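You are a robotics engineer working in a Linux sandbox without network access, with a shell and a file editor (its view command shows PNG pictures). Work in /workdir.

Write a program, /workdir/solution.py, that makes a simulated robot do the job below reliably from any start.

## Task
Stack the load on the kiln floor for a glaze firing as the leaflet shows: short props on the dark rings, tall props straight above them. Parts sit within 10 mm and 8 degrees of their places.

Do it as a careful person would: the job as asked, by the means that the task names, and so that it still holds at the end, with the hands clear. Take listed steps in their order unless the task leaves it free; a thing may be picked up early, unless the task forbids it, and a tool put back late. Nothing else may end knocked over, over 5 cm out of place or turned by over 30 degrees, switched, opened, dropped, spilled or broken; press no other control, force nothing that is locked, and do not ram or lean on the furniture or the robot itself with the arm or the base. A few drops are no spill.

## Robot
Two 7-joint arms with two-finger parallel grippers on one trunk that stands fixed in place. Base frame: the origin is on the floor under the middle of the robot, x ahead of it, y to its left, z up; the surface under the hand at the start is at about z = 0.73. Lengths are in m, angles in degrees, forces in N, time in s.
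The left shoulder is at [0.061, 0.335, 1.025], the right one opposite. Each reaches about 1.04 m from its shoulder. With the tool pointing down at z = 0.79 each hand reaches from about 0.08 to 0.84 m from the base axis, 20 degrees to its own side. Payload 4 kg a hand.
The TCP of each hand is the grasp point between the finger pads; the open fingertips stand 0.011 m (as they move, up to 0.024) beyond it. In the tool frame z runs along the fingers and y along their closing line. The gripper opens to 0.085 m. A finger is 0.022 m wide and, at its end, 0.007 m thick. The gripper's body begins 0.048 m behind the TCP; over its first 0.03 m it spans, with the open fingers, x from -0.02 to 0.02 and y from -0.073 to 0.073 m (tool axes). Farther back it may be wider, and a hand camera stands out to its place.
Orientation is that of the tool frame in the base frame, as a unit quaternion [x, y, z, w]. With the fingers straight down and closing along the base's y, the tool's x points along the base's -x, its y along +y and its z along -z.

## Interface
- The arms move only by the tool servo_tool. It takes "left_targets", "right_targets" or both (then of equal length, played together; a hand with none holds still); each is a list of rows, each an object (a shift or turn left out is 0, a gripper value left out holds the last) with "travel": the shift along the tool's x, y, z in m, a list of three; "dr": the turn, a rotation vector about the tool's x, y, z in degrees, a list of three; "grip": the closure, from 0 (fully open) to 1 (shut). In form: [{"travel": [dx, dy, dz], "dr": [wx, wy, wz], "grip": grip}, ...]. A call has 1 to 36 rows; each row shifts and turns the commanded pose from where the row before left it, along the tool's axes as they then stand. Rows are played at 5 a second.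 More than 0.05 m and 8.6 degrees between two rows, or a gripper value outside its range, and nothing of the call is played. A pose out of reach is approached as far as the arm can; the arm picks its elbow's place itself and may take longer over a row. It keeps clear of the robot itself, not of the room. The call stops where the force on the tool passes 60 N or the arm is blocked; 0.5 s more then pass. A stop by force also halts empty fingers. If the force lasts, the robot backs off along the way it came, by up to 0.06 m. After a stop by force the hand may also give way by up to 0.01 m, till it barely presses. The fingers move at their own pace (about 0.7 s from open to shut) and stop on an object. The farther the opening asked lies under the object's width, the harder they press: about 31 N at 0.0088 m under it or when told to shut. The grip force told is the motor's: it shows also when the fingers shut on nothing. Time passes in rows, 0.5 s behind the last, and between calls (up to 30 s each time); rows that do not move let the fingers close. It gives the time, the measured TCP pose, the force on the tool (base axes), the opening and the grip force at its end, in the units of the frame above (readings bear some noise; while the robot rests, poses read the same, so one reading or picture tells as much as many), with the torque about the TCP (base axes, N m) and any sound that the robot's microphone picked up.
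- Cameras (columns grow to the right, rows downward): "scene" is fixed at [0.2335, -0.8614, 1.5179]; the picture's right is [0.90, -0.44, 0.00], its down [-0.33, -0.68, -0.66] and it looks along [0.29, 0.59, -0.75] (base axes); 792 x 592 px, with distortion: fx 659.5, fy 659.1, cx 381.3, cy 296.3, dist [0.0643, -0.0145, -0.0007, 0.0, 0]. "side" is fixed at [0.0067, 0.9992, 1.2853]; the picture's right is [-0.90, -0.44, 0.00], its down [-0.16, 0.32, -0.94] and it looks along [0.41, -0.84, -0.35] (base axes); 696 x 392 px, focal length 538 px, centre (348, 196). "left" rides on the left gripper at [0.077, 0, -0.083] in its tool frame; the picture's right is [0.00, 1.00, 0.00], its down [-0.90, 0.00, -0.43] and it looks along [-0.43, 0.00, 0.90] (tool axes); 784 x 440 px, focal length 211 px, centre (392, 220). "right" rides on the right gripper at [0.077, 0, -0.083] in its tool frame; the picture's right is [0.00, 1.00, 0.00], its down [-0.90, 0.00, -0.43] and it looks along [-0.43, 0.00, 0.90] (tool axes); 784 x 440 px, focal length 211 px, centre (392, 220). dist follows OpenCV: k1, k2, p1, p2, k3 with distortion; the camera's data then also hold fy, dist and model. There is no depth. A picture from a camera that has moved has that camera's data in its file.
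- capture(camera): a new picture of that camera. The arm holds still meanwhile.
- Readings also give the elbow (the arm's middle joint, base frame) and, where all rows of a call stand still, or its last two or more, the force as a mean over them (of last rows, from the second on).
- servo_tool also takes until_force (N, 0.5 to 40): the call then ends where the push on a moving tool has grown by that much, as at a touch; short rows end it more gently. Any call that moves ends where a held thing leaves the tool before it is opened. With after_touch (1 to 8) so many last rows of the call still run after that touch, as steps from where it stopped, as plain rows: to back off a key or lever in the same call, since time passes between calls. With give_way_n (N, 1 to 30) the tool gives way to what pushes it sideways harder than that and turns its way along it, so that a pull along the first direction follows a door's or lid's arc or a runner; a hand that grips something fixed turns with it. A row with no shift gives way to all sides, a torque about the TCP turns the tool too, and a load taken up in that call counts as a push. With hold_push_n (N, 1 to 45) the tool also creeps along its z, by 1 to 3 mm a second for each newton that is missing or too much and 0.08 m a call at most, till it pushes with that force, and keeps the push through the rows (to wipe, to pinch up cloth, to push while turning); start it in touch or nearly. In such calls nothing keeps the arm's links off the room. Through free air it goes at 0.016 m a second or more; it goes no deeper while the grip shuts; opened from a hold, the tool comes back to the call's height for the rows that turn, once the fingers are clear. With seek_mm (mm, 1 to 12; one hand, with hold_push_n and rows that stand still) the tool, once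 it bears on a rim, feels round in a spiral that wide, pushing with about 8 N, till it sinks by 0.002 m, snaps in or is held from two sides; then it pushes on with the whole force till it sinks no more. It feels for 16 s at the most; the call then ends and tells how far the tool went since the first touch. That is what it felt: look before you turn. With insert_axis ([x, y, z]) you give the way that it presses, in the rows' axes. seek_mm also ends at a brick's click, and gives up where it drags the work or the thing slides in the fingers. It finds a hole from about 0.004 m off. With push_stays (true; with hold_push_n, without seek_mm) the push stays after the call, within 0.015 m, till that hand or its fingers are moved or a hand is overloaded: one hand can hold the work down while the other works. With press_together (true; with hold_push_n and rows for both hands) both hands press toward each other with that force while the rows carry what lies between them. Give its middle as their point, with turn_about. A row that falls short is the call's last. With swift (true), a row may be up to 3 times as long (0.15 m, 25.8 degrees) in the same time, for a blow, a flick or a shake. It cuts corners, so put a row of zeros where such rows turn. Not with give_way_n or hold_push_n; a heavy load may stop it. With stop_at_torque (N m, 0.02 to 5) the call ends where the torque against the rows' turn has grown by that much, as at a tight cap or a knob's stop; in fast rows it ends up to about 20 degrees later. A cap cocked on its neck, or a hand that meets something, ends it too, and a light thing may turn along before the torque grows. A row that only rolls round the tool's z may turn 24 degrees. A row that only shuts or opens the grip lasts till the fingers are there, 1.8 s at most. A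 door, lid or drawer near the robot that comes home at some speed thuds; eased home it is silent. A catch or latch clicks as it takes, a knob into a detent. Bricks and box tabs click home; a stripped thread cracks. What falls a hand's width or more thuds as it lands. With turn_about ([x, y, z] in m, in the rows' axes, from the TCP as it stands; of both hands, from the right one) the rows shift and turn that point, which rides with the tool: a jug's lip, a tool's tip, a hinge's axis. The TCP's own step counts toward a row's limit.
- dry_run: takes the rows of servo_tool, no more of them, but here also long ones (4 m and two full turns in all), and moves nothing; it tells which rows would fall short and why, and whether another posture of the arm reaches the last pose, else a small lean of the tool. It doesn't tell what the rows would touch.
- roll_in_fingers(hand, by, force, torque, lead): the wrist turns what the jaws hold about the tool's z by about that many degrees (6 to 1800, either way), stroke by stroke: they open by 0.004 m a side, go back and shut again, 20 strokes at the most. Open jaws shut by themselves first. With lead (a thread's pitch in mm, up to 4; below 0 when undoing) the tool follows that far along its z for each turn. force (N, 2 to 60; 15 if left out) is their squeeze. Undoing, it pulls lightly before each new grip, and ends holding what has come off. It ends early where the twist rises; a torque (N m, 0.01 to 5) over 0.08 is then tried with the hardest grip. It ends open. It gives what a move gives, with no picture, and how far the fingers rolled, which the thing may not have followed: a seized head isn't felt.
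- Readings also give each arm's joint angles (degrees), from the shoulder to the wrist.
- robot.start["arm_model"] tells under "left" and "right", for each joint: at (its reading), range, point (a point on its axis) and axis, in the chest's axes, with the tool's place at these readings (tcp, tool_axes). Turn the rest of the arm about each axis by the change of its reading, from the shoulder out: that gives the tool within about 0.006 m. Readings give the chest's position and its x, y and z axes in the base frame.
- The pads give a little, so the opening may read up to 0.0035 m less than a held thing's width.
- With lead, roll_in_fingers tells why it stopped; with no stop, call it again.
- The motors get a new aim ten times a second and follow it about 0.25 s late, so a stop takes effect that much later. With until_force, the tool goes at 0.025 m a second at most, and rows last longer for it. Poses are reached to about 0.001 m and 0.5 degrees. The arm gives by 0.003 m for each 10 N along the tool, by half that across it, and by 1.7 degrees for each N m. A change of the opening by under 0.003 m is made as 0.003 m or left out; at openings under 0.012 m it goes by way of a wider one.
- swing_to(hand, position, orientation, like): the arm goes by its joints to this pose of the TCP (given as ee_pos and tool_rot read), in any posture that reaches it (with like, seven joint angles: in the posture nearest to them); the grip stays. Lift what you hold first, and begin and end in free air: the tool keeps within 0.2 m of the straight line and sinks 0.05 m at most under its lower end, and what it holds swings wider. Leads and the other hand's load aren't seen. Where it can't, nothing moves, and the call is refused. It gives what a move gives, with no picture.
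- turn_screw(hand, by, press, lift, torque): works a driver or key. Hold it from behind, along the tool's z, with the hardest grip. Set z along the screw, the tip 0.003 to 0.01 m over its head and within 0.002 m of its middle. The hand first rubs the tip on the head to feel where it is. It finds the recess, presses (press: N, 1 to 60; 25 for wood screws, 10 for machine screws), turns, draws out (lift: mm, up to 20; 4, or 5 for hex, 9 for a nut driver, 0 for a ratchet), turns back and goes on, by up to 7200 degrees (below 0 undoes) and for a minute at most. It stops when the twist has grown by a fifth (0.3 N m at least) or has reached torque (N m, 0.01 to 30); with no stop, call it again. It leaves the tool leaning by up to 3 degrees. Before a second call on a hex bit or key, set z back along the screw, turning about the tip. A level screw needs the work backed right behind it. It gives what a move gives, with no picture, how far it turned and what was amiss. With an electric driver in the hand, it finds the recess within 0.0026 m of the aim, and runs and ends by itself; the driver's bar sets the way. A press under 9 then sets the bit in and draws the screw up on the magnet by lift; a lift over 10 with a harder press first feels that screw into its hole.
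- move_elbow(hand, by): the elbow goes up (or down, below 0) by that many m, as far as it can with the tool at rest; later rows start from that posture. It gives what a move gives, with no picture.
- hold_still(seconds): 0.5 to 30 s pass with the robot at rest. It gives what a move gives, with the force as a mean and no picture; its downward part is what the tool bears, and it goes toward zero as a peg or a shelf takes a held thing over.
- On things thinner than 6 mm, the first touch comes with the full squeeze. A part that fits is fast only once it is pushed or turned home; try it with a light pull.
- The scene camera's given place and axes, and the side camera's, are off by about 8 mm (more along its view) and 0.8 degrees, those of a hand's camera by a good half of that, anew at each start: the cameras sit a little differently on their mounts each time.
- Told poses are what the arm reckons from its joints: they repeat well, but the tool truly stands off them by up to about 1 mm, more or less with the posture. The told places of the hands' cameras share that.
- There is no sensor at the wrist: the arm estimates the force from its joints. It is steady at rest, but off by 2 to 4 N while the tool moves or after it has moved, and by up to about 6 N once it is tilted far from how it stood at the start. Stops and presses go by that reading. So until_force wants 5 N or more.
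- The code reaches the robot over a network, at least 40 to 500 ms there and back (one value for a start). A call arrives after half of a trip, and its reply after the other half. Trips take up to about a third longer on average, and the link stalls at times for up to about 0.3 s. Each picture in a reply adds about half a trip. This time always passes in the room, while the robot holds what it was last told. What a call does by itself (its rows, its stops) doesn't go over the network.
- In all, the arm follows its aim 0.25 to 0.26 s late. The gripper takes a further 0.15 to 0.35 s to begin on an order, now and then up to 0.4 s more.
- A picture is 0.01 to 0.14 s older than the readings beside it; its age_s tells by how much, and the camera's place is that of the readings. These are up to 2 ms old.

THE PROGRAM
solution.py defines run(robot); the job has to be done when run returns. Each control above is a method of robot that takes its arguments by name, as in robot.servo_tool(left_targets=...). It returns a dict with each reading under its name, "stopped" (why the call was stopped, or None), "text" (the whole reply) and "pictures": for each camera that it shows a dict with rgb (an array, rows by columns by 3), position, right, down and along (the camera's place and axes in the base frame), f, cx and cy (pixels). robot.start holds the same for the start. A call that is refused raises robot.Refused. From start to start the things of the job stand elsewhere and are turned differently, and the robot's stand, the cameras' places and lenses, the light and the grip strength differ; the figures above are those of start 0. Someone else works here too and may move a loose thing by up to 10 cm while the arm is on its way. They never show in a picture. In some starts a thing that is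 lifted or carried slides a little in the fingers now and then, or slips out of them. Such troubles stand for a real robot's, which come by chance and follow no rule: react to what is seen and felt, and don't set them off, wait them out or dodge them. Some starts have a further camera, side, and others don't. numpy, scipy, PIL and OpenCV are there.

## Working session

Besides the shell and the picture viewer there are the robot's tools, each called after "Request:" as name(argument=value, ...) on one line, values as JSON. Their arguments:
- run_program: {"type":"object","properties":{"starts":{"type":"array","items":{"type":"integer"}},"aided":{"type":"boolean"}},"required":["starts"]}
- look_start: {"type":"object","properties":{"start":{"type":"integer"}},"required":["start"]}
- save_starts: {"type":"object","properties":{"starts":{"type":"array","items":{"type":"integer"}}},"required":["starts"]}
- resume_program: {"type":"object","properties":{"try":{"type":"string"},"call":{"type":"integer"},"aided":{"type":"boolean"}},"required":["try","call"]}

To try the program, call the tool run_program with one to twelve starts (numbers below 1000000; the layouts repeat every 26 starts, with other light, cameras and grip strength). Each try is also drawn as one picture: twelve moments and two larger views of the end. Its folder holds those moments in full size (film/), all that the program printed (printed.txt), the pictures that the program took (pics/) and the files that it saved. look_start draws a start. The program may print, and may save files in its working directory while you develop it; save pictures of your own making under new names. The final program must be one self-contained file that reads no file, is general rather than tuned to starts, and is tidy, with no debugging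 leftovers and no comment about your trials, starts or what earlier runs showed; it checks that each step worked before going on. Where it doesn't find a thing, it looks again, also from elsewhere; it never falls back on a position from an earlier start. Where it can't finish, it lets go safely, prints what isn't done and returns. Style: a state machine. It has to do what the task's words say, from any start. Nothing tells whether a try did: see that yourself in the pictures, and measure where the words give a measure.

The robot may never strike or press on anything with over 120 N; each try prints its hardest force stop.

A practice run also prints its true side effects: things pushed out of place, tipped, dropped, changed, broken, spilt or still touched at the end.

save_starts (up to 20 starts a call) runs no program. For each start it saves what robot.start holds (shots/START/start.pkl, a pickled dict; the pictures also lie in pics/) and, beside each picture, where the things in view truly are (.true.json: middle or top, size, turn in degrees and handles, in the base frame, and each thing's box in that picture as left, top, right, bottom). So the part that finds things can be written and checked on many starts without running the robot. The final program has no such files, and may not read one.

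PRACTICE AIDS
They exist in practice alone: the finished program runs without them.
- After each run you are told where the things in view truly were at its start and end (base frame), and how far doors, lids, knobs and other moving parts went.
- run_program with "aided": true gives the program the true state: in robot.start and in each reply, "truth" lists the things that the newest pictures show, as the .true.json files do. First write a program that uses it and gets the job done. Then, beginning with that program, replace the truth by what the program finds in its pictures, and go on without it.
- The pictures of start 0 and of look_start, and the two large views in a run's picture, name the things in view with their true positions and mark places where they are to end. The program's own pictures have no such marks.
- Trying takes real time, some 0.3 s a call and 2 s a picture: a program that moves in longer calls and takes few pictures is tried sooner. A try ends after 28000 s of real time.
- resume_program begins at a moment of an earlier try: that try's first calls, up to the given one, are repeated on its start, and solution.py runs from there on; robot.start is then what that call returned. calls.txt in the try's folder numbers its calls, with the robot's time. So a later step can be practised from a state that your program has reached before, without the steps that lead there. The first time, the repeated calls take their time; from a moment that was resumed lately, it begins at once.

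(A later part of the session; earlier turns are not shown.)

```bash
cd /workdir && cat src/35_scene.py src/40_arm.py
```

```text
# ---------------------------------------------------------------------------------------------
# The things on the table
# ---------------------------------------------------------------------------------------------

CLOTH_COLOUR = (9, 8, 0.55, 1.0)
VENT_SPACING = 0.046
AMPLE_ROOM = 0.03


def attitudes(shape):
    """Ways in which a part may have come to rest."""
    around = spin(AROUND)
    if shape.period:
        return np.concatenate([around @ turn([roll, 0, 0]) for roll in (0, 90, -90)])
    if shape.reversible:
        return np.concatenate([around[:1], around[:12] @ turn([0, 90, 0])])
    return np.concatenate([around[::every] @ turn([0, tilt, 0])
                           for tilt, every in ((0, 24), (28, 2), (90, 1), (145, 2), (180, 24))])


def nearest_views(point, views, count):
    around = point + 0.015 * spin(np.arange(0, 360, 90))[..., 0]
    return sorted((view for view in views if view.sees(around).sum() > 2),
                  key=lambda view: length(view.camera.p - point) * max(1, view.slant(point) / 45) ** 3)[:count]


def overlap(a, b):
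    """How deep two things lie in each other."""
    if length(a.middle - b.middle) > a.shape.radius + b.shape.radius:
        return 0.0
    return -min(q.distance(p.pose.outer(np.vstack([p.shape.hull, p.shape.middle]))).min() for p, q in ((a, b), (b, a)))


def clash(a, b):
    """Whether two things can't both be where they seem."""
    return overlap(a, b) > 0.007 or (a.shape is b.shape and length(a.middle - b.middle) < a.shape.radius / 2)


class Scene:
    """Where everything was last seen."""

    def __init__(self, floor):
        self.floor, self.table = floor, Thing(TABLE, Pose(floor.pose.p - UP * BOARD.height))
        self.board, self.fixed, self.parts = None, [self.table, floor], []
        self.clutter, self.hunches = np.zeros((0, 3)), []

    def things(self, *without):
        return [thing for thing in self.fixed + self.parts if thing not in without]

    def ground(self, points, without=()):
        """The height of the highest level top over or under each point."""
        heights = np.full(points.shape[:-1], self.table.pose.p[2])
        low, high = points.reshape(-1, 3).min(0), points.reshape(-1, 3).max(0)
        for thing in self.things(self.table, *without):
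            beside = length(np.maximum(low - thing.middle, thing.middle - high).clip(0) * FLAT)
            if thing.tilt < 10 and beside < thing.shape.radius:
                top = thing.top
                over = thing.distance(points * FLAT + UP * (top - 0.002)) < 0
                heights[over] = np.maximum(heights[over], top)
        return heights

    def fall(self, shape, poses, without=()):
        """How far the part would sink from each of these poses."""
        hull = poses.outer(shape.hull)
        drawn_in = hull + 0.15 * (poses.outer(shape.middle[None]) - hull)
        return (hull[..., 2] - self.ground(drawn_in, without)).min(-1)

    def over(self, thing):
        """The parts that reach into a thing or lie over it."""
        column = [Thing(thing.shape, thing.pose.raised(height)) for height in np.arange(0.005, 0.2, 0.005)]
        return [other for other in self.parts if other is not thing and other.middle[2] > thing.pose.outer(thing.shape.hull)[:, 2].min()
                and max(overlap(raised, other) for raised in column) > 0.002]

    def room(self, poses, spheres, things):
        """The least room, up to a limit, that these things and the clutter leave round spheres that
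        ride on each pose. Fingertips may come closer to level tops, whose height is well known."""
        points = poses.outer(spheres[:, :3])
        count, points = points.shape[:-1], points.reshape(-1, 3)
        radii = np.broadcast_to(spheres[:, 3], count).ravel()
        rooms, reach = np.full(len(points), AMPLE_ROOM), radii + AMPLE_ROOM

        def near(corners):
            low, high = corners.min(0), corners.max(0)
            some = np.flatnonzero(points[:, 2] - reach < high[2])
            for i in (1, 0):
                some = some[np.abs(points[some, i] - (low[i] + high[i]) / 2) < (high[i] - low[i]) / 2 + reach[some]]
            return some

        for thing in things:
            some = near(thing.pose.outer(thing.shape.hull))
            if len(some):
                scale = np.where((radii[some] < 0.003) & (thing.shape in (TABLE, BOARD, FLOOR, BATT)), 5, 1)
                rooms[some] = np.minimum(rooms[some], scale * (thing.distance(points[some]) - radii[some]))
        if len(self.clutter):
            some = near(self.clutter)
            apart = cKDTree(self.clutter).query(points[some], distance_upper_bound=reach.max())[0]
            rooms[some] = np.minimum(rooms[some], apart - radii[some])
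        return rooms.reshape(count).min(-1)

    def find_fixtures(self, views):
        """Finds the board, the leaflet and heaps of cloth. Returns whether the first two were found."""
        middle = self.table.pose.p
        places = grid(middle, (0.1, 0.08), 0.007)
        board = best_fit(BOARD, places, spin(np.arange(-3.0, 4, 1.5)), views, [self.floor], SLIDING)
        places = grid(middle + [0.25, 0, 0.13], (0.09, 0.17), 0.009)
        leaflet = best_fit(LEAFLET, places, spin(np.arange(-15.0, 16, 3)) @ turn([0, -60, 0]), views, [])
        if min(board.quality, leaflet.quality) < 0.45:
            return False
        self.board = board.thing
        self.fixed += [board.thing, leaflet.thing]
        cells = grid(middle, (0.45, 0.8), 0.012)
        cells = cells[self.board.distance(cells) > 0.02] + np.outer(np.arange(0.012, 0.14, 0.012), UP)[:, None]
        seen = np.array([view.sees(cells) for view in views])
        red = [colour_match(sample(view.hsv, view.project(cells)[0], cv2.INTER_NEAREST), CLOTH_COLOUR) for view in views]
        cells = cells[np.logical_and.accumulate((seen.sum(0) > 1) & ((seen * red).sum(0) > 0.7 * seen.sum(0)))]
        self.clutter = cells[cKDTree(cells).query_ball_point(cells, 0.05, return_length=True) > 45]
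        return True

    def batt_sightings(self, views, places):
        """Fits of batts over these places, at any height and tilt, each begun from two vents in one view."""
        found, rolls = [], turn(np.outer(np.arange(-48, 49, 6), [1, 0, 0]))
        for view in views:
            for a, b in view.vents():
                b = np.outer(1 + length(b - a) * np.tan(np.radians(np.arange(-60, 61, 6))), b)
                middles = view.camera.p + (a + b) / 2 * VENT_SPACING / length(b - a)[:, None]
                turns = (turn(tipping((b - a) * FLAT, b - a)) @ spin(heading(b - a)))[:, None] @ rolls
                poses = Pose.join([Pose(middles[:, None] - turns[..., 2] * BATT.height, turns)])
                for pose in poses[np.argsort(-evidence(BATT, poses, np.zeros((1, 3)), [view])[:, 0])[:2]]:
                    guess = fit(Thing(BATT, pose), [view], self.things(), FREE, (8, 5, 3, 2))
                    if guess.quality > 0.35 and length((places - guess.thing.middle) * FLAT).min() < 0.03:
                        found.append(fit(guess.thing, nearest_views(guess.thing.middle, views, 5), self.things(), FREE, (8, 5, 3, 2, 1.5)))
        return found

    def likely_places(self, shape, views, places):
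        """Those of the places where the pictures have the shape's colour and edges in several directions."""
        inside = places + UP * min(shape.height / 2, 0.013)
        votes, weights = np.zeros((2, len(places)))
        for view in views:
            pixels = view.project(inside)[0]
            weight = sample(view.open, pixels, cv2.INTER_NEAREST) / length(places - view.camera.p) ** 4
            colour = cv2.blur(colour_match(view.hsv, shape.colour), (15, 15))
            votes += weight * sample(colour, pixels) * np.clip(sample(view.busy, pixels) / 0.06 - 0.3, 0, 1)
            weights += weight
        return places[votes > 0.4 * weights + 1e-9]

    def sightings(self, shape, views, places, count):
        """The best few fits of a shape at these places."""
        places, turns = self.likely_places(shape, views, places), attitudes(shape)
        tiles, poses, scores = np.floor(places[:, :2] / 0.045), [], []
        resting = Pose(-(turns @ shape.middle) * FLAT, turns).raised(-(shape.hull @ turns[:, 2].T).min(0))
        for tile in np.unique(tiles, axis=0):
            here = places[(tiles == tile).all(1)]
            near = nearest_views(here.mean(0), views, 4)
            if near:
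                table = evidence(shape, resting.shifted(here.mean(0)), here - here.mean(0), near)
                i, j = np.nonzero(table > 0.12)
                poses.append(resting[i].shifted(here[j]))
                scores.append(table[i, j])
        if not poses:
            return []
        poses, scores, found = Pose.join(poses), np.concatenate(scores), []
        middles = poses.outer(shape.middle[None])[:, 0]
        while len(found) < count and scores.max(initial=0) > 0.12:
            best = np.argmax(scores)
            apart = length(middles - middles[best])
            alike = np.einsum("nij,ij->n", poses.R, poses.R[best]) > 2.8 if shape.period else angle(poses.axis, poses.axis[best]) < 22
            scores[alike & (apart < 0.014)] = 0
            scores[apart < 0.03] *= 0.8
            near = nearest_views(middles[best], views, 5)
            sighting = fit(Thing(shape, poses[best]), near, self.things())
            sighting.edges *= min(1, 0.35 / min((length(view.camera.p - middles[best]) for view in near), default=1))
            sighting.edges *= np.clip(1.4 - abs(self.fall(shape, sighting.thing.pose)) / 0.008, 0.3, 1)
            found.append(sighting)
        return found

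    def find(self, shapes, views, places):
        """Searches for these parts, adds those it finds and returns their sightings. Keeps the other
        likely sightings as hunches."""
        shapes, added = list(shapes), []
        if len(self.clutter):
            places = places[cKDTree(self.clutter).query(places * FLAT + UP * (self.table.top + 0.012), distance_upper_bound=0.015)[0] > 0.015]

        def accept(found):
            for sighting in sorted(found, key=lambda s: -s.quality):
                thing = sighting.thing
                if (thing.shape in shapes and sighting.quality > 0.42 and sighting.shown > 1.2
                        and not any(clash(thing, other) for other in self.things())):
                    shapes.remove(thing.shape)
                    self.parts.append(thing)
                    self.settle(thing, views)
                    added.append(sighting)
                elif sighting.quality > 0.25:
                    self.hunches.append(sighting)

        if BATT in shapes:
            accept(self.batt_sightings(views, places))
        places = places * FLAT + np.outer(self.ground(places), UP)
        accept([sighting for shape in set(shapes) - {BATT}
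                for sighting in self.sightings(shape, views, places, 4 + 4 * shapes.count(shape))])
        near = [thing.distance(self.clutter) < 0.02 for thing in self.parts]
        self.clutter = self.clutter[~np.any(near, 0)] if near else self.clutter
        return added

    def hunch(self, shapes, searched):
        """The likeliest place for one of these shapes, away from places searched already, or None."""
        for sighting in sorted(self.hunches, key=lambda s: -s.quality):
            thing = sighting.thing
            if (thing.shape in shapes and all(length(thing.middle - point) > 0.06 for point in searched)
                    and not any(clash(thing, other) for other in self.things())):
                return thing.middle
        return None

    def settle(self, thing, views):
        """Sets a part that looks upright quite level on what is under it, and fits it again, unless
        it clearly leans. A batt that lies a little over the board does so on battens."""
        if thing.shape.reversible and thing.tilt > 120:
            thing.pose = thing.reversed()
        if thing.tilt > (2 if thing.shape is BATT else 25):
            return
        R = turn(tipping(thing.pose.axis, UP)) @ thing.pose.R
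        pose = Pose(thing.middle - R @ thing.shape.middle, R)
        under = Thing(BATTENS, pose.raised(self.board.top - pose.p[2]))
        if (thing.shape is BATT and abs(pose.p[2] - under.top) < 0.004
                and all(length(other.middle - under.middle) > 0.17 for other in self.fixed if other.shape is BATTENS)):
            self.fixed.append(under)
        fall = self.fall(thing.shape, pose, [thing] + [other for other in self.parts if other.middle[2] > thing.top])
        level, leaning = (fit(start, nearest_views(thing.middle, views, 4), self.things(thing), SLIDING, (3, 2, 1.5))
                          for start in (Thing(thing.shape, pose.raised(-fall * (abs(fall) < 0.005))), thing))
        if thing.tilt < 6 or level.edges > leaning.edges - 0.1:
            thing.pose = level.thing.pose


# ---------------------------------------------------------------------------------------------
# The arms
# ---------------------------------------------------------------------------------------------

class Halted(Exception):
    """A move ended before its goal."""


class Arm:
    """One arm: its readings, a model of its reach with the elbow up, and its moves. The mount is the
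    error of its camera's told place. The bias makes the tool's readings agree with that place, and
    the offset makes both agree with the other arm at the kiln."""

    def __init__(self, robot, name):
        self.robot, self.name, self.reading = robot, name, robot.start
        model = robot.start["arm_model"][name]
        joints = np.array(model["point"] + [model["tcp"]]) + robot.start["chest position"]
        self.shoulder = joints[1]
        self.upper, self.fore, self.hand = length(joints[[3, 5, 7]] - joints[[1, 3, 5]])
        self.side = -np.sign(model["axis"][0][2])
        self.mount, self.bias, self.offset = np.zeros(6), np.zeros(3), np.zeros(3)
        self.bias = robot.start["pictures"][name]["position"] - self.pose.outer(CAMERA_IN_TOOL)[0]
        self.aim = self.pose

    @property
    def pose(self):
        return Pose(self.reading[self.name + "_ee_pos"] + self.bias + self.offset,
                    Rotation.from_quat(self.reading[self.name + "_tool_rot"]).as_matrix())

    @property
    def gap(self):
        return self.reading[self.name + "_finger_gap"]

    @property
    def joints(self):
        return np.array(self.reading[self.name + "_joint angles"])

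    def posture(self, pose):
        """Joint angles, wrist and elbow for these tool poses, with the elbow at its highest."""
        wrist = pose.p - self.hand * pose.axis
        span = wrist - self.shoulder
        far, a, b = length(span), self.upper, self.fore
        outward = unit(span * FLAT)
        lift = angle(span, UP) - np.degrees(np.arccos(np.clip((a * a + far * far - b * b) / (2 * a * far), -1, 1)))
        bend = np.degrees(np.arccos(np.clip((far * far - a * a - b * b) / (2 * a * b), -1, 1)))
        rise = np.radians(lift)[..., None]
        elbow = self.shoulder + a * (np.sin(rise) * outward + np.cos(rise) * UP)
        fore = unit(wrist - elbow)
        hinge = unit(np.cross(fore, pose.axis))
        joints = [-self.side * heading(span), lift, 0 * lift, bend,
                  self.side * angle_about(np.cross(UP, outward), hinge, fore), angle(fore, pose.axis),
                  self.side * angle_about(hinge, -pose.R[..., 1], pose.axis)]
        return np.stack(joints, -1), wrist, elbow

    def ease(self, pose):
        """Degrees left before a joint's end, a stretched arm or a straight wrist."""
        q = self.posture(pose)[0]
        return np.min([130 - np.abs(q[..., 0]), q[..., 3] - 14, 144 - q[..., 3], 120 - np.abs(q[..., 4]),
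                       q[..., 5] - 10, 114 - q[..., 5], 168 - np.abs(q[..., 6])], 0)

    def drawn_in(self, poses):
        """These poses, brought nearer where the arm would have to stretch too far."""
        span = poses.p - self.hand * poses.axis - self.shoulder
        most = np.sqrt(np.maximum((0.992 * (self.upper + self.fore)) ** 2 - span[..., 2] ** 2, 0))
        return poses.shifted(unit(span * FLAT) * np.minimum(most - length(span * FLAT), 0)[..., None])

    def sweep(self, start, goal):
        """Poses along a straight line, turning the way round that keeps the last joint in range."""
        ends = Pose.join([start, goal])
        lean = tipping(-UP, ends.axis)
        yaw = heading((turn(-lean) @ ends.R @ HAND_DOWN)[..., 0])
        q = self.posture(ends)[0]
        if length(start.p - self.aim.p) < 0.002 and start.twist_to(self.aim) < 1:
            q[0] = self.joints
        by_joints = -self.side * np.diff(q[:, 0] + q[:, 6])[0]
        swing = by_joints + wrap(yaw[1] - yaw[0] - by_joints)
        steps = int(max(length(goal.p - start.p) / 0.025, (abs(swing) + length(lean[1] - lean[0])) / 7.5)) + 1
        t = np.linspace(0, 1, steps + 1)
        return Pose(start.p + np.outer(t, goal.p - start.p),
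                    tool_axes(yaw[0] + swing * t, lean[0] + np.outer(t, lean[1] - lean[0])))

    def rows(self, path):
        """The path as rows for the robot, each from the one before."""
        path = Pose.join([self.aim, path])
        steps = path[:-1].inverse() @ path[1:]
        return [{"travel": p.tolist(), "dr": w.tolist()} for p, w in zip(steps.p, turn_vector(steps.R))]

    def reaches(self, path):
        """Asks the robot whether the arm can follow this path from where it is."""
        keep = np.union1d(np.linspace(0, len(path) - 1, 26).round().astype(int), np.argsort(self.ease(path))[:10])
        try:
            reply = self.robot.dry_run(**{self.name + "_targets": self.rows(path[keep])})
        except self.robot.Refused:
            return False
        return "fall short" not in reply["text"]

    def follow(self, path, gap=None, **options):
        """Plays a path and lets the arm come to rest. Raises Halted if it doesn't get to the end."""
        rows = []
        for row in self.rows(path):
            parts = int(max(length(np.array(row["travel"])) / 0.035, length(np.array(row["dr"])) / 8.2)) + 1
            rows += [{key: [x / parts for x in value] for key, value in row.items()} for _ in range(parts)]
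        if gap is not None:
            rows[0]["grip"] = float(np.clip(1 - gap / FULL_GAP, 0, 1))
        rows += [{}, {}]
        for first in range(0, len(rows), 36):
            self.reading = self.robot.servo_tool(**{self.name + "_targets": rows[first:first + 36]}, **options)
            if self.reading["stopped"] or "out of reach" in self.reading["text"]:
                break
        goal, now = Pose.join([path])[-1], self.pose
        if self.reading["stopped"] or length(now.p - goal.p) > 0.006 or now.twist_to(goal) > 3:
            self.aim = now
            raise Halted(self.reading["stopped"] or "the %s arm fell short" % self.name)
        self.aim = Pose((goal.p + now.p) / 2, goal.R @ turn(turn_vector(goal.R.T @ now.R) / 2))

    def go(self, goal, gap=None, **options):
        self.follow(self.sweep(self.aim, goal)[1:], gap, **options)

    def rise(self, height, way=UP):
        """Draws the hand up, as far as the arm gets."""
        try:
            self.follow(self.drawn_in(self.aim.shifted(np.outer(stairs(0, height), way))))
        except Halted:
            if self.reading["stopped"]:
                raise

    def grip(self, gap):
        """Moves the fingers to this opening; 0 squeezes."""
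        closure = float(np.clip(1 - gap / FULL_GAP, 0, 1))
        self.reading = self.robot.servo_tool(**{self.name + "_targets": [{"grip": closure}, {}]})

    def cramped(self):
        """Whether the posture has drifted far from elbow-up."""
        return abs(self.joints[2]) > 50 or self.joints[5] < 5 or abs(self.joints[4]) > 120

    def swing(self, goal):
        """Goes by the joints to this pose with the elbow up. Wants free air all round."""
        try:
            self.reading = self.robot.swing_to(
                hand=self.name, position=goal.p.tolist(), like=self.posture(goal)[0].tolist(),
                orientation=Rotation.from_matrix(goal.R).as_quat().tolist())
        except self.robot.Refused as why:
            raise Halted(str(why))
        self.aim = self.pose
```

```bash
cd /workdir && cat src/50_planner.py
```

```text
# ---------------------------------------------------------------------------------------------
# Planning
# ---------------------------------------------------------------------------------------------

SET_DOWN_GAP = 0.0015
TRAVEL_ROOM = 0.022
PITCHES = (0, 15, 28, 38, 45, 52, 60, 75, 90, 120, 135)


def hand(gap):
    return np.vstack(hand_parts(gap))


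def loaded_hand(width, shape, held):
    """The spheres of a hand with a part in it."""
    points = held.outer(np.vstack([shape.hull, shape.edges[::2, 0]]))
    return np.vstack([hand(width), np.c_[points, np.full(len(points), 0.003)]])


def level_spin(pose):
    """The spin of a part about its own axis that makes its y level."""
    return heading(pose.R[2]) if angle(pose.axis, UP) > 3 else 0.0


def holds(shape, tilt, pitches):
    """Ways to pinch a tilted or upright part: the pinched point with the tool's axes, in the part's
    frame, the depth of the fingertips beyond it, and the width. A pitch is the angle between the
    fingers and the part's axis. A lying part may also be taken by its two ends."""
    pinch = shape.pinch
    point = UP * pinch.height * MM if tilt < 115 else shape.middle
    for pitch in sorted({sign * pitch for pitch in pitches for sign in (1, -1)}):
        if abs(abs(pitch) - tilt) <= (30 if tilt < 10 else 62):
            for direction, width in zip(pinch.directions or (0,), pinch.widths):
                yield Pose(point, spin(direction - 90.0) @ turn([0, pitch, 0]) @ HAND_DOWN), pinch.depth * MM, width * MM
    if abs(tilt - 90) < 15 and 90 in pitches and not shape.period:
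        for sign in (1, -1):
            yield Pose(shape.middle, np.array([[0, 0, 1], [sign, 0, 0], [0, sign, 0]])), 0.007, shape.height


def way_out(shape, part, tool):
    """The direction, as near to upward as may be, in which open fingers slide off a part."""
    closing = tool.R[..., 1]
    return part.axis if shape is BATT else unit(UP - closing * closing[..., 2:])


def calibration_poses(arm, point):
    """Tool poses that look at a point from four sides, each leant as little as the arm's reach allows."""
    outward = unit((point - arm.shoulder) * FLAT)
    for bearing, lean, distance in ((50, 0, 0.21), (130, 28, 0.26), (230, -28, 0.26), (290, 0, 0.29)):
        leans = outward * lean * arm.side + np.outer([0, 8, -8, 16, -16, 24, 32], np.cross(outward, UP))
        axes = tool_axes(heading(outward) + bearing * arm.side, leans)
        tools = Pose(point - axes @ (distance * np.array([-0.12, 0, 0.993]) + CAMERA_IN_TOOL), axes)
        yield tools[np.argmax(np.minimum(arm.ease(tools), 8))]


@dataclass
class Stance:
    """The hand round a part, with the part's pose and the opening that the fingers have there."""
    cost: float
    part: Pose = None
    opening: float = 0.0


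@dataclass
class Move:
    """A way to take a part from one stance to another; held is its pose in the tool's frame."""
    arm: Arm
    thing: Thing
    held: Pose
    width: float
    pick: Stance
    place: Stance = None

    @property
    def cost(self):
        return self.pick.cost + self.place.cost

    def tool(self, part):
        return part @ self.held.inverse()


class Planner:
    """Chooses grasps, viewpoints and routes that the arms reach and that keep clear of things."""

    def __init__(self, scene, arms):
        self.scene, self.arms, self.working, self.failures = scene, arms, None, []

    def strain(self, arm, tools):
        """A cost for poses near the limits of the arm's reach, far on the other side, or like one that
        has failed, and for a change of arm."""
        ease = np.minimum(arm.ease(tools), arm.ease(tools.raised(0.08)))
        cost = np.where(ease > 0, 4 * np.exp(-np.abs(ease) / 10) + 6 * np.exp(-np.abs(ease) / 3), np.inf)
        cost += 8 * np.maximum(-arm.side * tools.p[..., 1] - 0.1, 0) + 0.6 * (arm is not self.working)
        for failed_arm, pose in self.failures:
            if failed_arm is arm:
                cost += 8 * (length(tools.p - pose.p) < 0.04) * np.exp(-(tools.twist_to(pose) / 35) ** 2)
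        return cost

    def stance(self, arm, thing, parts, held, width):
        """The best of these poses of a part, which all fill the same space, for a hand that comes from above."""
        tools = parts @ held.inverse()
        lean, roll = angle(tools.axis, -UP), angle(tools.R[..., 1], UP) - 90
        cost = self.strain(arm, tools) + lean / 30 + (lean / 50) ** 2 + (roll / 10) ** 2
        usable = np.isfinite(cost) & (lean < 66) & (np.abs(roll) < 45)
        best = Stance(np.inf)
        if usable.any():
            parts, tools, cost = parts[usable], tools[usable], cost[usable]
            way = tools.shifted(np.multiply.outer([0, 0.02, 0.045], way_out(thing.shape, parts, tools)))
            shut = hand(width)[hand(width)[:, 2] > fingertip(width) - 0.005]
            for opening in np.minimum(width + np.array([0.024, 0.016, 0.01]), FULL_GAP):
                own = self.scene.room(way[:, :1], hand(opening), [Thing(thing.shape, parts[0])]).min()
                other = self.scene.room(way, np.vstack([hand(opening), shut]), self.scene.things(thing)).min(0)
                risk = 15 * np.exp(-own / 0.003) + 30 * np.exp(-other / 0.0035)
                total = np.where(np.minimum(own, other) > 0.001, cost + risk, np.inf)
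                if total.min() < best.cost:
                    best = Stance(total.min(), parts[np.argmin(total)], opening)
        return best

    def picks(self, thing, pose=None, pitches=PITCHES):
        """Ways to take hold of a part where it is, or in another pose; the best first."""
        shape, found = thing.shape, []
        there = Thing(shape, pose or thing.pose)
        for end, arm in itertools.product([there.pose, there.reversed()][:1 + (shape.reversible and there.tilt > 45)], self.arms):
            parts = end.spun([0.0] if shape.period else AROUND + level_spin(end))
            for tool, depth, width in holds(shape, angle(end.axis, UP), pitches):
                for share in (1.0, 0.6, 0.3):
                    held = tool.shifted(tool.axis * (share * depth - fingertip(width))).inverse()
                    pick = self.stance(arm, thing, parts, held, width)
                    pick.cost += 4 * (1 - share) + 5 * (share * depth < 0.002)
                    if np.isfinite(pick.cost):
                        found.append(Move(arm, thing, held, width, pick))
                    if pick.cost < 4:
                        break
        return sorted(found, key=lambda move: move.pick.cost)

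    def placing(self, move, goal, any_turn=False):
        """The best stance for setting a held part down at a goal."""
        period = move.thing.shape.period
        spins = np.arange(0.0, 360, period) if period and not any_turn else AROUND + level_spin(goal)
        return self.stance(move.arm, move.thing, goal.raised(SET_DOWN_GAP).spun(spins), move.held, move.width)

    def best_move(self, picks, goals, any_turn=False):
        """The best way to one of some goals, or None."""
        best = None
        for pick, goal in itertools.product(picks, goals):
            if best and pick.pick.cost + 1 > best.cost:
                break
            move = Move(pick.arm, pick.thing, pick.held, pick.width, pick.pick, self.placing(pick, goal, any_turn))
            if move.cost < (best.cost if best else np.inf):
                best = move
        return best

    def free_spots(self, thing):
        """A few roomy, level places to set a part down; for a batt, on battens."""
        scene, shape = self.scene, thing.shape
        if shape is BATT:
            rests = [other.pose.raised(BATTENS.height) for other in scene.fixed if other.shape is BATTENS]
            return [rest for rest in rests if set(scene.over(Thing(BATT, rest.raised(-BATTENS.height)))) <= {thing}]
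        places = grid(scene.board.pose.p, (0.14, 0.6), 0.015)
        places[:, 2] = scene.ground(places, [thing])
        rims = places[:, None] + (shape.radius + 0.005) * spin(AROUND[::2])[..., 0]
        level = (np.abs(scene.ground(rims, [thing]) - places[:, 2:]) < 0.001).all(1)
        known = (scene.board.distance(places) < 0.001) | (length(places - thing.middle) < 0.05)
        places = places[level & known & (places[:, 2] < scene.board.top + 0.001)]
        room = np.min([other.distance(places + UP * 0.015) for other in scene.things(thing, scene.table, scene.board)], 0)
        worth = np.minimum(room - shape.radius, 0.06) - 0.08 * length(places - scene.floor.pose.p)
        worth[room < shape.radius + 0.012] = -np.inf
        spots = []
        while len(spots) < 4 and np.isfinite(worth.max(initial=-np.inf)):
            spots.append(Pose(places[np.argmax(worth)]))
            worth[length(places - spots[-1].p) < 0.08] = -np.inf
        return spots

    def aside(self, thing, picks):
        """The best move of a part to a free spot, or None. It is to stand there; failing that, to
        lie so that it can be stood up next."""
        spots = self.free_spots(thing)
        move = self.best_move(picks, spots, any_turn=thing.shape is not BATT)
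        if thing.tilt < 45 or thing.shape is BATT or (move and move.cost < 20):
            return move
        lying = Pose([-thing.shape.height / 2, 0, thing.shape.hull[:, 0].max()], turn([0, 90, 0]))
        goals = [spot.spun(yaw) @ lying for spot in spots for yaw in AROUND[::3]]
        goals.sort(key=lambda goal: min((pick.pick.cost for pick in self.picks(thing, goal, (52,))), default=np.inf))
        other = self.best_move(picks, goals[:5], any_turn=True)
        return other if other and (not move or other.cost + 8 < move.cost) else move

    def route(self, arm, start, goal, spheres, without=()):
        """A path up from a start, over whatever is in the way, and down to a goal."""
        line = arm.sweep(start, goal)
        bow = np.outer(np.sin(np.linspace(0, np.pi, len(line))), [1, 0, 0])
        line = max((line.shifted(bow * out) for out in (0, 0.05, 0.1, 0.15)), key=lambda path: min(arm.ease(path).min(), 12))
        levels = min(start.p[2], goal.p[2]) + np.arange(0, 0.4, 0.012)
        tight = self.scene.room(line.raised(levels[:, None] - line.p[:, 2]), spheres, self.scene.things(*without)) < TRAVEL_ROOM
        need = np.where(tight, levels[:, None] + 0.012, levels[0]).max(0)
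        need = np.pad(need, 1, "edge")
        need = np.max([need[:-2], need[1:-1], need[2:]], 0)
        need[[0, -1]] = np.maximum(need[[0, -1]], [start.p[2], goal.p[2]])
        heights = np.minimum(np.maximum.accumulate(need), np.maximum.accumulate(need[::-1])[::-1])
        over = line.raised(heights - line.p[:, 2])
        up, down = start.raised(stairs(0, heights[0] - start.p[2])), goal.raised(stairs(heights[-1] - goal.p[2], 0))
        return Pose.join([arm.drawn_in(Pose.join([up, over, over[-1], down[:-1]])), goal])

    def viewpoint(self, arm, point, bearing, distance):
        """The cost and the pose of a hand that looks at a point from a bearing, as seen from the shoulder."""
        outward = unit((point - arm.shoulder) * FLAT)
        lean, back = (a.ravel() for a in np.meshgrid([0, -12, 12, -24, 24, -36], distance + np.array([0, 0.04, 0.08, 0.14])))
        axes = tool_axes(heading(outward) + bearing * arm.side, np.outer(lean, np.cross(UP, outward)))
        tools = Pose(point - back[:, None] * axes[..., 2], axes)
        cost = self.strain(arm, tools) + (lean / 25) ** 2 + (back - distance) / 0.04
        cost[self.scene.room(tools, hand(FULL_GAP), self.scene.things()) < AMPLE_ROOM] = np.inf
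        return cost.min(), tools[np.argmin(cost)]
```

```bash
cd /workdir && sed -n 1,330p src/60_job.py
```

```text
# ---------------------------------------------------------------------------------------------
# The job
# ---------------------------------------------------------------------------------------------

@dataclass(eq=False)
class Slot:
    """A part's place in the load: the leaflet's step, the spot on the kiln floor as seen from its
    handle, the height of its foot, and the part that it is to be centred on, if any."""
    step: int
    shape: Shape
    spot: tuple
    height: float
    on: Shape = None


LOAD = ([Slot(2, SHORT_PROP, spot, 45) for spot in PROP_SPOTS]
        + [Slot(3, CONE_PACK, FRONT_SPOT, 45), Slot(3, DISH, LEFT_SPOT, 45), Slot(3, DISH, RIGHT_SPOT, 45)]
        + [Slot(4, BATT, (0, 0), 87)]
        + [Slot(5, TALL_PROP, spot, 96) for spot in PROP_SPOTS]
        + [Slot(6, EGG_CUP, FRONT_SPOT, 96), Slot(6, TUMBLER, LEFT_SPOT, 96), Slot(6, TUMBLER, RIGHT_SPOT, 96)]
        + [Slot(7, BATT, (0, 0), 158)]
        + [Slot(8, CUP, FRONT_SPOT, 167), Slot(8, DISC, RIGHT_SPOT, 167), Slot(8, JAR, LEFT_SPOT, 167)]
        + [Slot(9, VASE, RIGHT_SPOT, 177, DISC), Slot(9, LID, LEFT_SPOT, 202, JAR)])

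TOUCH = 8.0
PLAIN_COST = 14.0
DETOUR_COST = 8.0


class State(Enum):
    MAKE_ROOM = auto()
    FIND_KILN = auto()
    SURVEY = auto()
    INSPECT = auto()
    CHOOSE = auto()
    APPROACH = auto()
    GRASP = auto()
    LIFT = auto()
    CARRY = auto()
    SET_DOWN = auto()
    CHECK = auto()
    RECOVER = auto()
    FINISH = auto()
    DONE = auto()


class Stuck(Exception):
    """The job can't go on."""


class Job:
    """The state machine. Each state is the method of its name, which returns the next state."""

    def __init__(self, robot):
        self.robot = robot
        self.arms = [Arm(robot, "left"), Arm(robot, "right")]
        self.arm = self.scene = self.planner = self.move = self.slot = None
        self.holding = False
        self.views, self.confirmed = [], set()
        self.doubts, self.searched, self.lost = [], [], []
        self.tries, self.load_checked = Counter(), False

    def run(self):
        state = State.MAKE_ROOM
        while state is not State.DONE:
            try:
                state = getattr(self, state.name.lower())()
            except Stuck as why:
                print("Can't go on: %s" % why)
                state = State.FINISH
            except (Halted, ValueError, self.robot.Refused) as why:
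                print("Halted in %s: %s" % (state.name, why))
                state = State.RECOVER if state is not State.FINISH else State.DONE
        undone = [slot for slot in LOAD if not (self.scene and self.part_in(slot, 0.008))]
        print("Not done: " + ", ".join("step %d %s" % (slot.step, slot.shape.name) for slot in undone)
              if undone else "The load is stacked.")

    def count(self, what, most):
        """Counts a try at something and returns how many went before."""
        self.tries[what, self.slot] += 1
        if self.tries[what, self.slot] > most:
            raise Stuck("too many tries at " + what)
        return self.tries[what, self.slot] - 1

    # The load

    def goal(self, slot):
        goal = self.scene.floor.pose @ Pose(np.array([*slot.spot, slot.height]) * MM)
        for thing in self.scene.parts:
            if thing.shape is slot.on and length((thing.pose.p - goal.p) * FLAT) < 0.01:
                goal = goal.shifted((thing.pose.p - goal.p) * FLAT)
        return goal

    def part_in(self, slot, tolerance):
        """The part that sits in a slot, or None. A tolerance of 1 mm also stands for 0.8 degrees."""
        goal, degrees = self.goal(slot), 0.8 * tolerance / MM
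        for thing in self.scene.parts:
            turned = wrap(heading(thing.pose.R[:, 0]) - heading(goal.R[:, 0]), slot.shape.period) if slot.shape.period else 0
            if thing.shape is slot.shape and length(thing.pose.p - goal.p) < tolerance and max(thing.tilt, abs(turned)) < degrees:
                return thing
        return None

    def seated(self, slot):
        """The part in a slot, unless it is still worth setting right."""
        fussy = slot is self.slot and self.tries["moves", slot] < 3
        return self.part_in(slot, 0.004 if fussy else 0.007)

    def on_kiln(self, thing):
        floor, hull = self.scene.floor, thing.pose.outer(thing.shape.hull)
        return thing.top > floor.top and floor.distance(hull * FLAT + floor.middle * UP).min() < -0.002

    def covered(self, thing):
        """Whether a part is out of sight under a batt that lies level on its props."""
        batts = [self.part_in(slot, 0.02) for slot in LOAD if slot.shape is BATT]
        return self.on_kiln(thing) and any(batt and batt.tilt < 2 and batt.middle[2] > thing.top for batt in batts)

    def uppermost(self, thing):
        """The part that has to go first to free this one, which may be itself."""
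        higher = [other for other in self.scene.over(thing) if other.middle[2] > thing.middle[2] + 0.003]
        return self.uppermost(max(higher, key=lambda other: other.top)) if higher else thing

    def missing(self):
        return list((Counter(slot.shape for slot in LOAD) - Counter(thing.shape for thing in self.scene.parts)).elements())

    # Moving and looking

    def park(self, arm, ahead=0.37):
        rest = Pose([ahead, 0.53 * arm.side, 1.1], tool_axes(150 * arm.side))
        if self.planner:
            arm.follow(self.planner.route(arm, arm.aim, rest, hand(FULL_GAP)), FULL_GAP)
        else:
            arm.rise(max(rest.p[2] - arm.aim.p[2], 0.0))
            arm.go(rest, FULL_GAP)
        if arm.cramped():
            arm.swing(rest)

    def use(self, arm):
        """Makes this the working arm, with the other one out of its way."""
        if self.arm and (self.arm is not arm or arm.cramped()):
            self.park(self.arm)
        self.arm = arm
        if self.planner:
            self.planner.working = arm

    def travel(self, goal):
        """Moves the empty hand."""
        if self.planner:
            self.arm.follow(self.planner.route(self.arm, self.arm.aim, goal, hand(FULL_GAP)), FULL_GAP)
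        else:
            self.arm.go(goal, FULL_GAP)

    def look(self):
        return View(self.arm, self.robot.capture(camera=self.arm.name)["pictures"][self.arm.name])

    def tour(self, poses):
        """Views from those of these poses that the arm gets to."""
        views = []
        for pose in poses:
            try:
                self.travel(pose)
            except Halted:
                if self.arm.reading["stopped"]:
                    raise
            views.append(self.look())
        return views

    def look_round(self, point):
        """Views of a point from three sides."""
        def viewpoints(arm):
            found = [self.planner.viewpoint(arm, point, bearing, 0.11) for bearing in (100, 180, 260)]
            return sum(min(cost, 30) for cost, _ in found), arm, [pose for cost, pose in found if cost < 30]
        _, arm, poses = min(map(viewpoints, self.arms), key=lambda choice: choice[0])
        self.use(arm)
        return self.tour(sorted(poses, key=lambda pose: pose.twist_to(arm.aim)))

    def recheck(self, view, focus, without=()):
        """Fits the parts near the one in focus to a new view. Those that aren't there give doubts."""
        for thing in sorted(self.scene.parts, key=lambda other: other is not focus):
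            apart = length((thing.middle - focus.middle) * FLAT)
            if thing in without or apart > 0.15 or self.covered(thing) or view.slant(thing.middle) > 50:
                continue
            sighting = fit(thing, [view], self.scene.things(thing), SLIDING)
            if thing is focus and (sighting.quality > 0.42 or sighting.edges > 0.5):
                thing.pose = sighting.thing.pose
            elif thing is focus or (sighting.shown > 0.6 and thing not in self.confirmed
                                    and (sighting.quality < 0.3 or length(sighting.thing.middle - thing.middle) > 0.006)):
                self.doubts.append(thing.middle)

    def review(self, thing, views):
        """Fits a part freely to several close views, also end for end. Forgets it if they don't bear it out."""
        others = self.scene.things(thing)
        sighting = fit(thing, views, others)
        if sighting.shown < 1.2:
            return
        if sighting.quality < (0.35 if self.on_kiln(thing) else 0.55):
            self.scene.parts.remove(thing)
            return
        thing.pose = sighting.thing.pose
        self.scene.settle(thing, views)
        self.confirmed.add(thing)

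    def set_right_way_round(self, thing, views):
        """Of two poses with much the same outline, takes the one that explains more edges."""
        if thing.shape.period == 360:
            other, loose = thing.pose.spun(180.0), SLIDING
        elif thing.tilt > 45 and not (thing.shape.reversible or thing.shape.period):
            other, loose = thing.reversed(), FREE
        else:
            return
        best = max((fit(Thing(thing.shape, pose), views, self.scene.things(thing), loose) for pose in (thing.pose, other)),
                   key=lambda sighting: (sighting.quality - 0.5) * sighting.points)
        thing.pose = best.thing.pose
        self.scene.settle(thing, views)

    def grips(self):
        """Whether the fingers stand as far apart as the part is wide."""
        return -0.005 < self.arm.gap - self.move.width < 0.004

    # The states

    def make_room(self):
        for arm in self.arms:
            self.park(arm)
        self.arm = None
        return State.FIND_KILN

    def find_kiln(self):
        """Finds the kiln floor from above, then calibrates both cameras on its edges and rings."""
        attempt = self.count("finding the kiln floor", 6)
        self.use(self.arms[attempt % 2])
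        aside = (0.03, 0.15, -0.05)[attempt // 2] * self.arm.side
        view, = self.tour([Pose([0.46, aside, 1.06], tool_axes(180 * self.arm.side, (0, -22, 0)))])
        places = grid(np.array([0.5, 0, 0.739]), (0.2, 0.3), 0.007)
        pale = cv2.blur(colour_match(view.hsv, FLOOR.colour), (61, 61))
        places = places[sample(pale, view.project(places + UP * FLOOR.height)[0]) > 0.8 - 0.15 * attempt]
        if not len(places):
            return State.FIND_KILN
        sighting = best_fit(FLOOR, places, spin(np.arange(0.0, 360, 5)), [view], [], motions((15, 15, 15), (0, 0, 10)))
        if sighting.edges < 0.65:
            return State.FIND_KILN
        self.views, floors = [view], {}
        for arm in sorted(self.arms, key=lambda other: other is not self.arm):
            self.use(arm)
            self.views += self.tour(calibration_poses(arm, sighting.thing.pose.p + UP * FLOOR.height))
            floors[arm] = Thing(FLOOR, sighting.thing.pose)
            if calibrate(floors[arm], [view for view in self.views if view.arm is arm]) > 0.3:
                arm.mount = np.zeros(6)
                return State.FIND_KILN
        both = Pose.join([floor.pose for floor in floors.values()])
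        self.scene = Scene(Thing(FLOOR, Pose(both.p.mean(0), spin(heading(both.R[..., 0].sum(0))))))
        for arm, floor in floors.items():
            arm.offset = self.scene.floor.pose.p - floor.pose.p
            arm.aim = arm.aim.shifted(arm.offset)
        for view in self.views:
            view.mount()
        return State.SURVEY

    def survey(self):
        """Looks over the whole table for the parts that are missing, from new places each time."""
        attempt = self.count("finding " + ", ".join(sorted({shape.name for shape in self.missing()})), 3)
        scene, views, self.views = self.scene, self.views, []
        shift, yaw = ((0, 0, 0), (-0.04, 0.07, 0), (0.03, -0.06, 0.03))[attempt], (180, 130, 220)[attempt]
        for arm in sorted(self.arms, key=lambda other: other is not self.arm):
            self.use(arm)
            stops = [(0.11, 0.12), (0.11, 0.28), (0.11, 0.44), (-0.06, 0.44), (-0.06, 0.28), (-0.06, 0.12)]
            eyes = scene.floor.pose.p + (np.c_[stops, np.full(6, 0.26)] + shift) * [1, arm.side, 1]
            axes = tool_axes(yaw * arm.side)
            poses = [Pose(eye - axes @ CAMERA_IN_TOOL, axes) for eye in eyes]
            for index, pose in enumerate(poses):
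                while scene.room(poses[index], hand(FULL_GAP), scene.things()) < TRAVEL_ROOM:
                    poses[index] = poses[index].raised(0.02)
            views += self.tour(poses)
        if not scene.board and not scene.find_fixtures(views):
            return State.SURVEY
        self.planner = self.planner or Planner(scene, self.arms)
        places = grid(scene.board.pose.p + [0.04, 0, 0], (0.26, 0.62), 0.003)
        for sighting in scene.find(self.missing(), views, places):
            thing = sighting.thing
            if sighting.quality < 0.6 or thing.tilt > 1 or thing.shape.period == 360:
                self.doubts.append(thing.middle)
        self.lost, self.searched, self.tries["hunches", self.slot] = self.missing() if attempt else [], [], 0
        return State.INSPECT

    def inspect(self):
        """Takes a close look where there is a doubt, and searches round about for what is missing."""
        if not self.doubts:
            wanted = Counter(self.missing()) - Counter(self.lost)
            hunch = self.scene.hunch(wanted, self.searched) if self.tries["hunches", self.slot] < 3 else None
            if hunch is None:
                return State.SURVEY if wanted else State.CHOOSE
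            self.tries["hunches", self.slot] += 1
            self.doubts.append(hunch)
        self.count("seeing where the parts are", 30)
        point = min(self.doubts, key=lambda doubt: length(doubt - self.arm.aim.p))
        self.doubts = [doubt for doubt in self.doubts if length(doubt - point) > 0.075]
        views, scene = self.look_round(point), self.scene
        self.searched.append(point)
        near = [thing for thing in scene.parts if length((thing.middle - point) * FLAT) < 0.11 and not self.covered(thing)]
        for thing in near:
            self.review(thing, views)
        if self.missing():
            found = [sighting.thing for sighting in scene.find(self.missing(), views, grid(point, (0.15, 0.15), 0.003))]
            self.confirmed.update(found)
            near += found
        for thing in near:
            if thing in scene.parts and not any(thing is self.seated(slot) for slot in LOAD):
                self.set_right_way_round(thing, views)
        return State.INSPECT

    def choose(self):
        """Finds the first slot of the load that isn't filled and plans a move toward filling it."""
        slot = next((slot for slot in LOAD if not self.seated(slot)), None)
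        if (not slot or slot.shape is BATT) and not self.load_checked:
            self.load_checked = True
            self.doubts.append(self.scene.floor.pose.p + UP * ((slot or LOAD[-1]).height * MM - 0.02))
            return State.INSPECT
        if not slot:
            return State.FINISH
        if slot is not self.slot:
            self.slot, self.confirmed, self.planner.failures = slot, set(), []
        self.count("plans for the " + slot.shape.name, 25)
        move = self.plan(slot)
        if not move:
            return State.SURVEY
        self.move = move
        self.use(move.arm)
        pick, place = move.tool(move.pick.part), move.tool(move.place.part)
        over = pick.raised(0.08)
```

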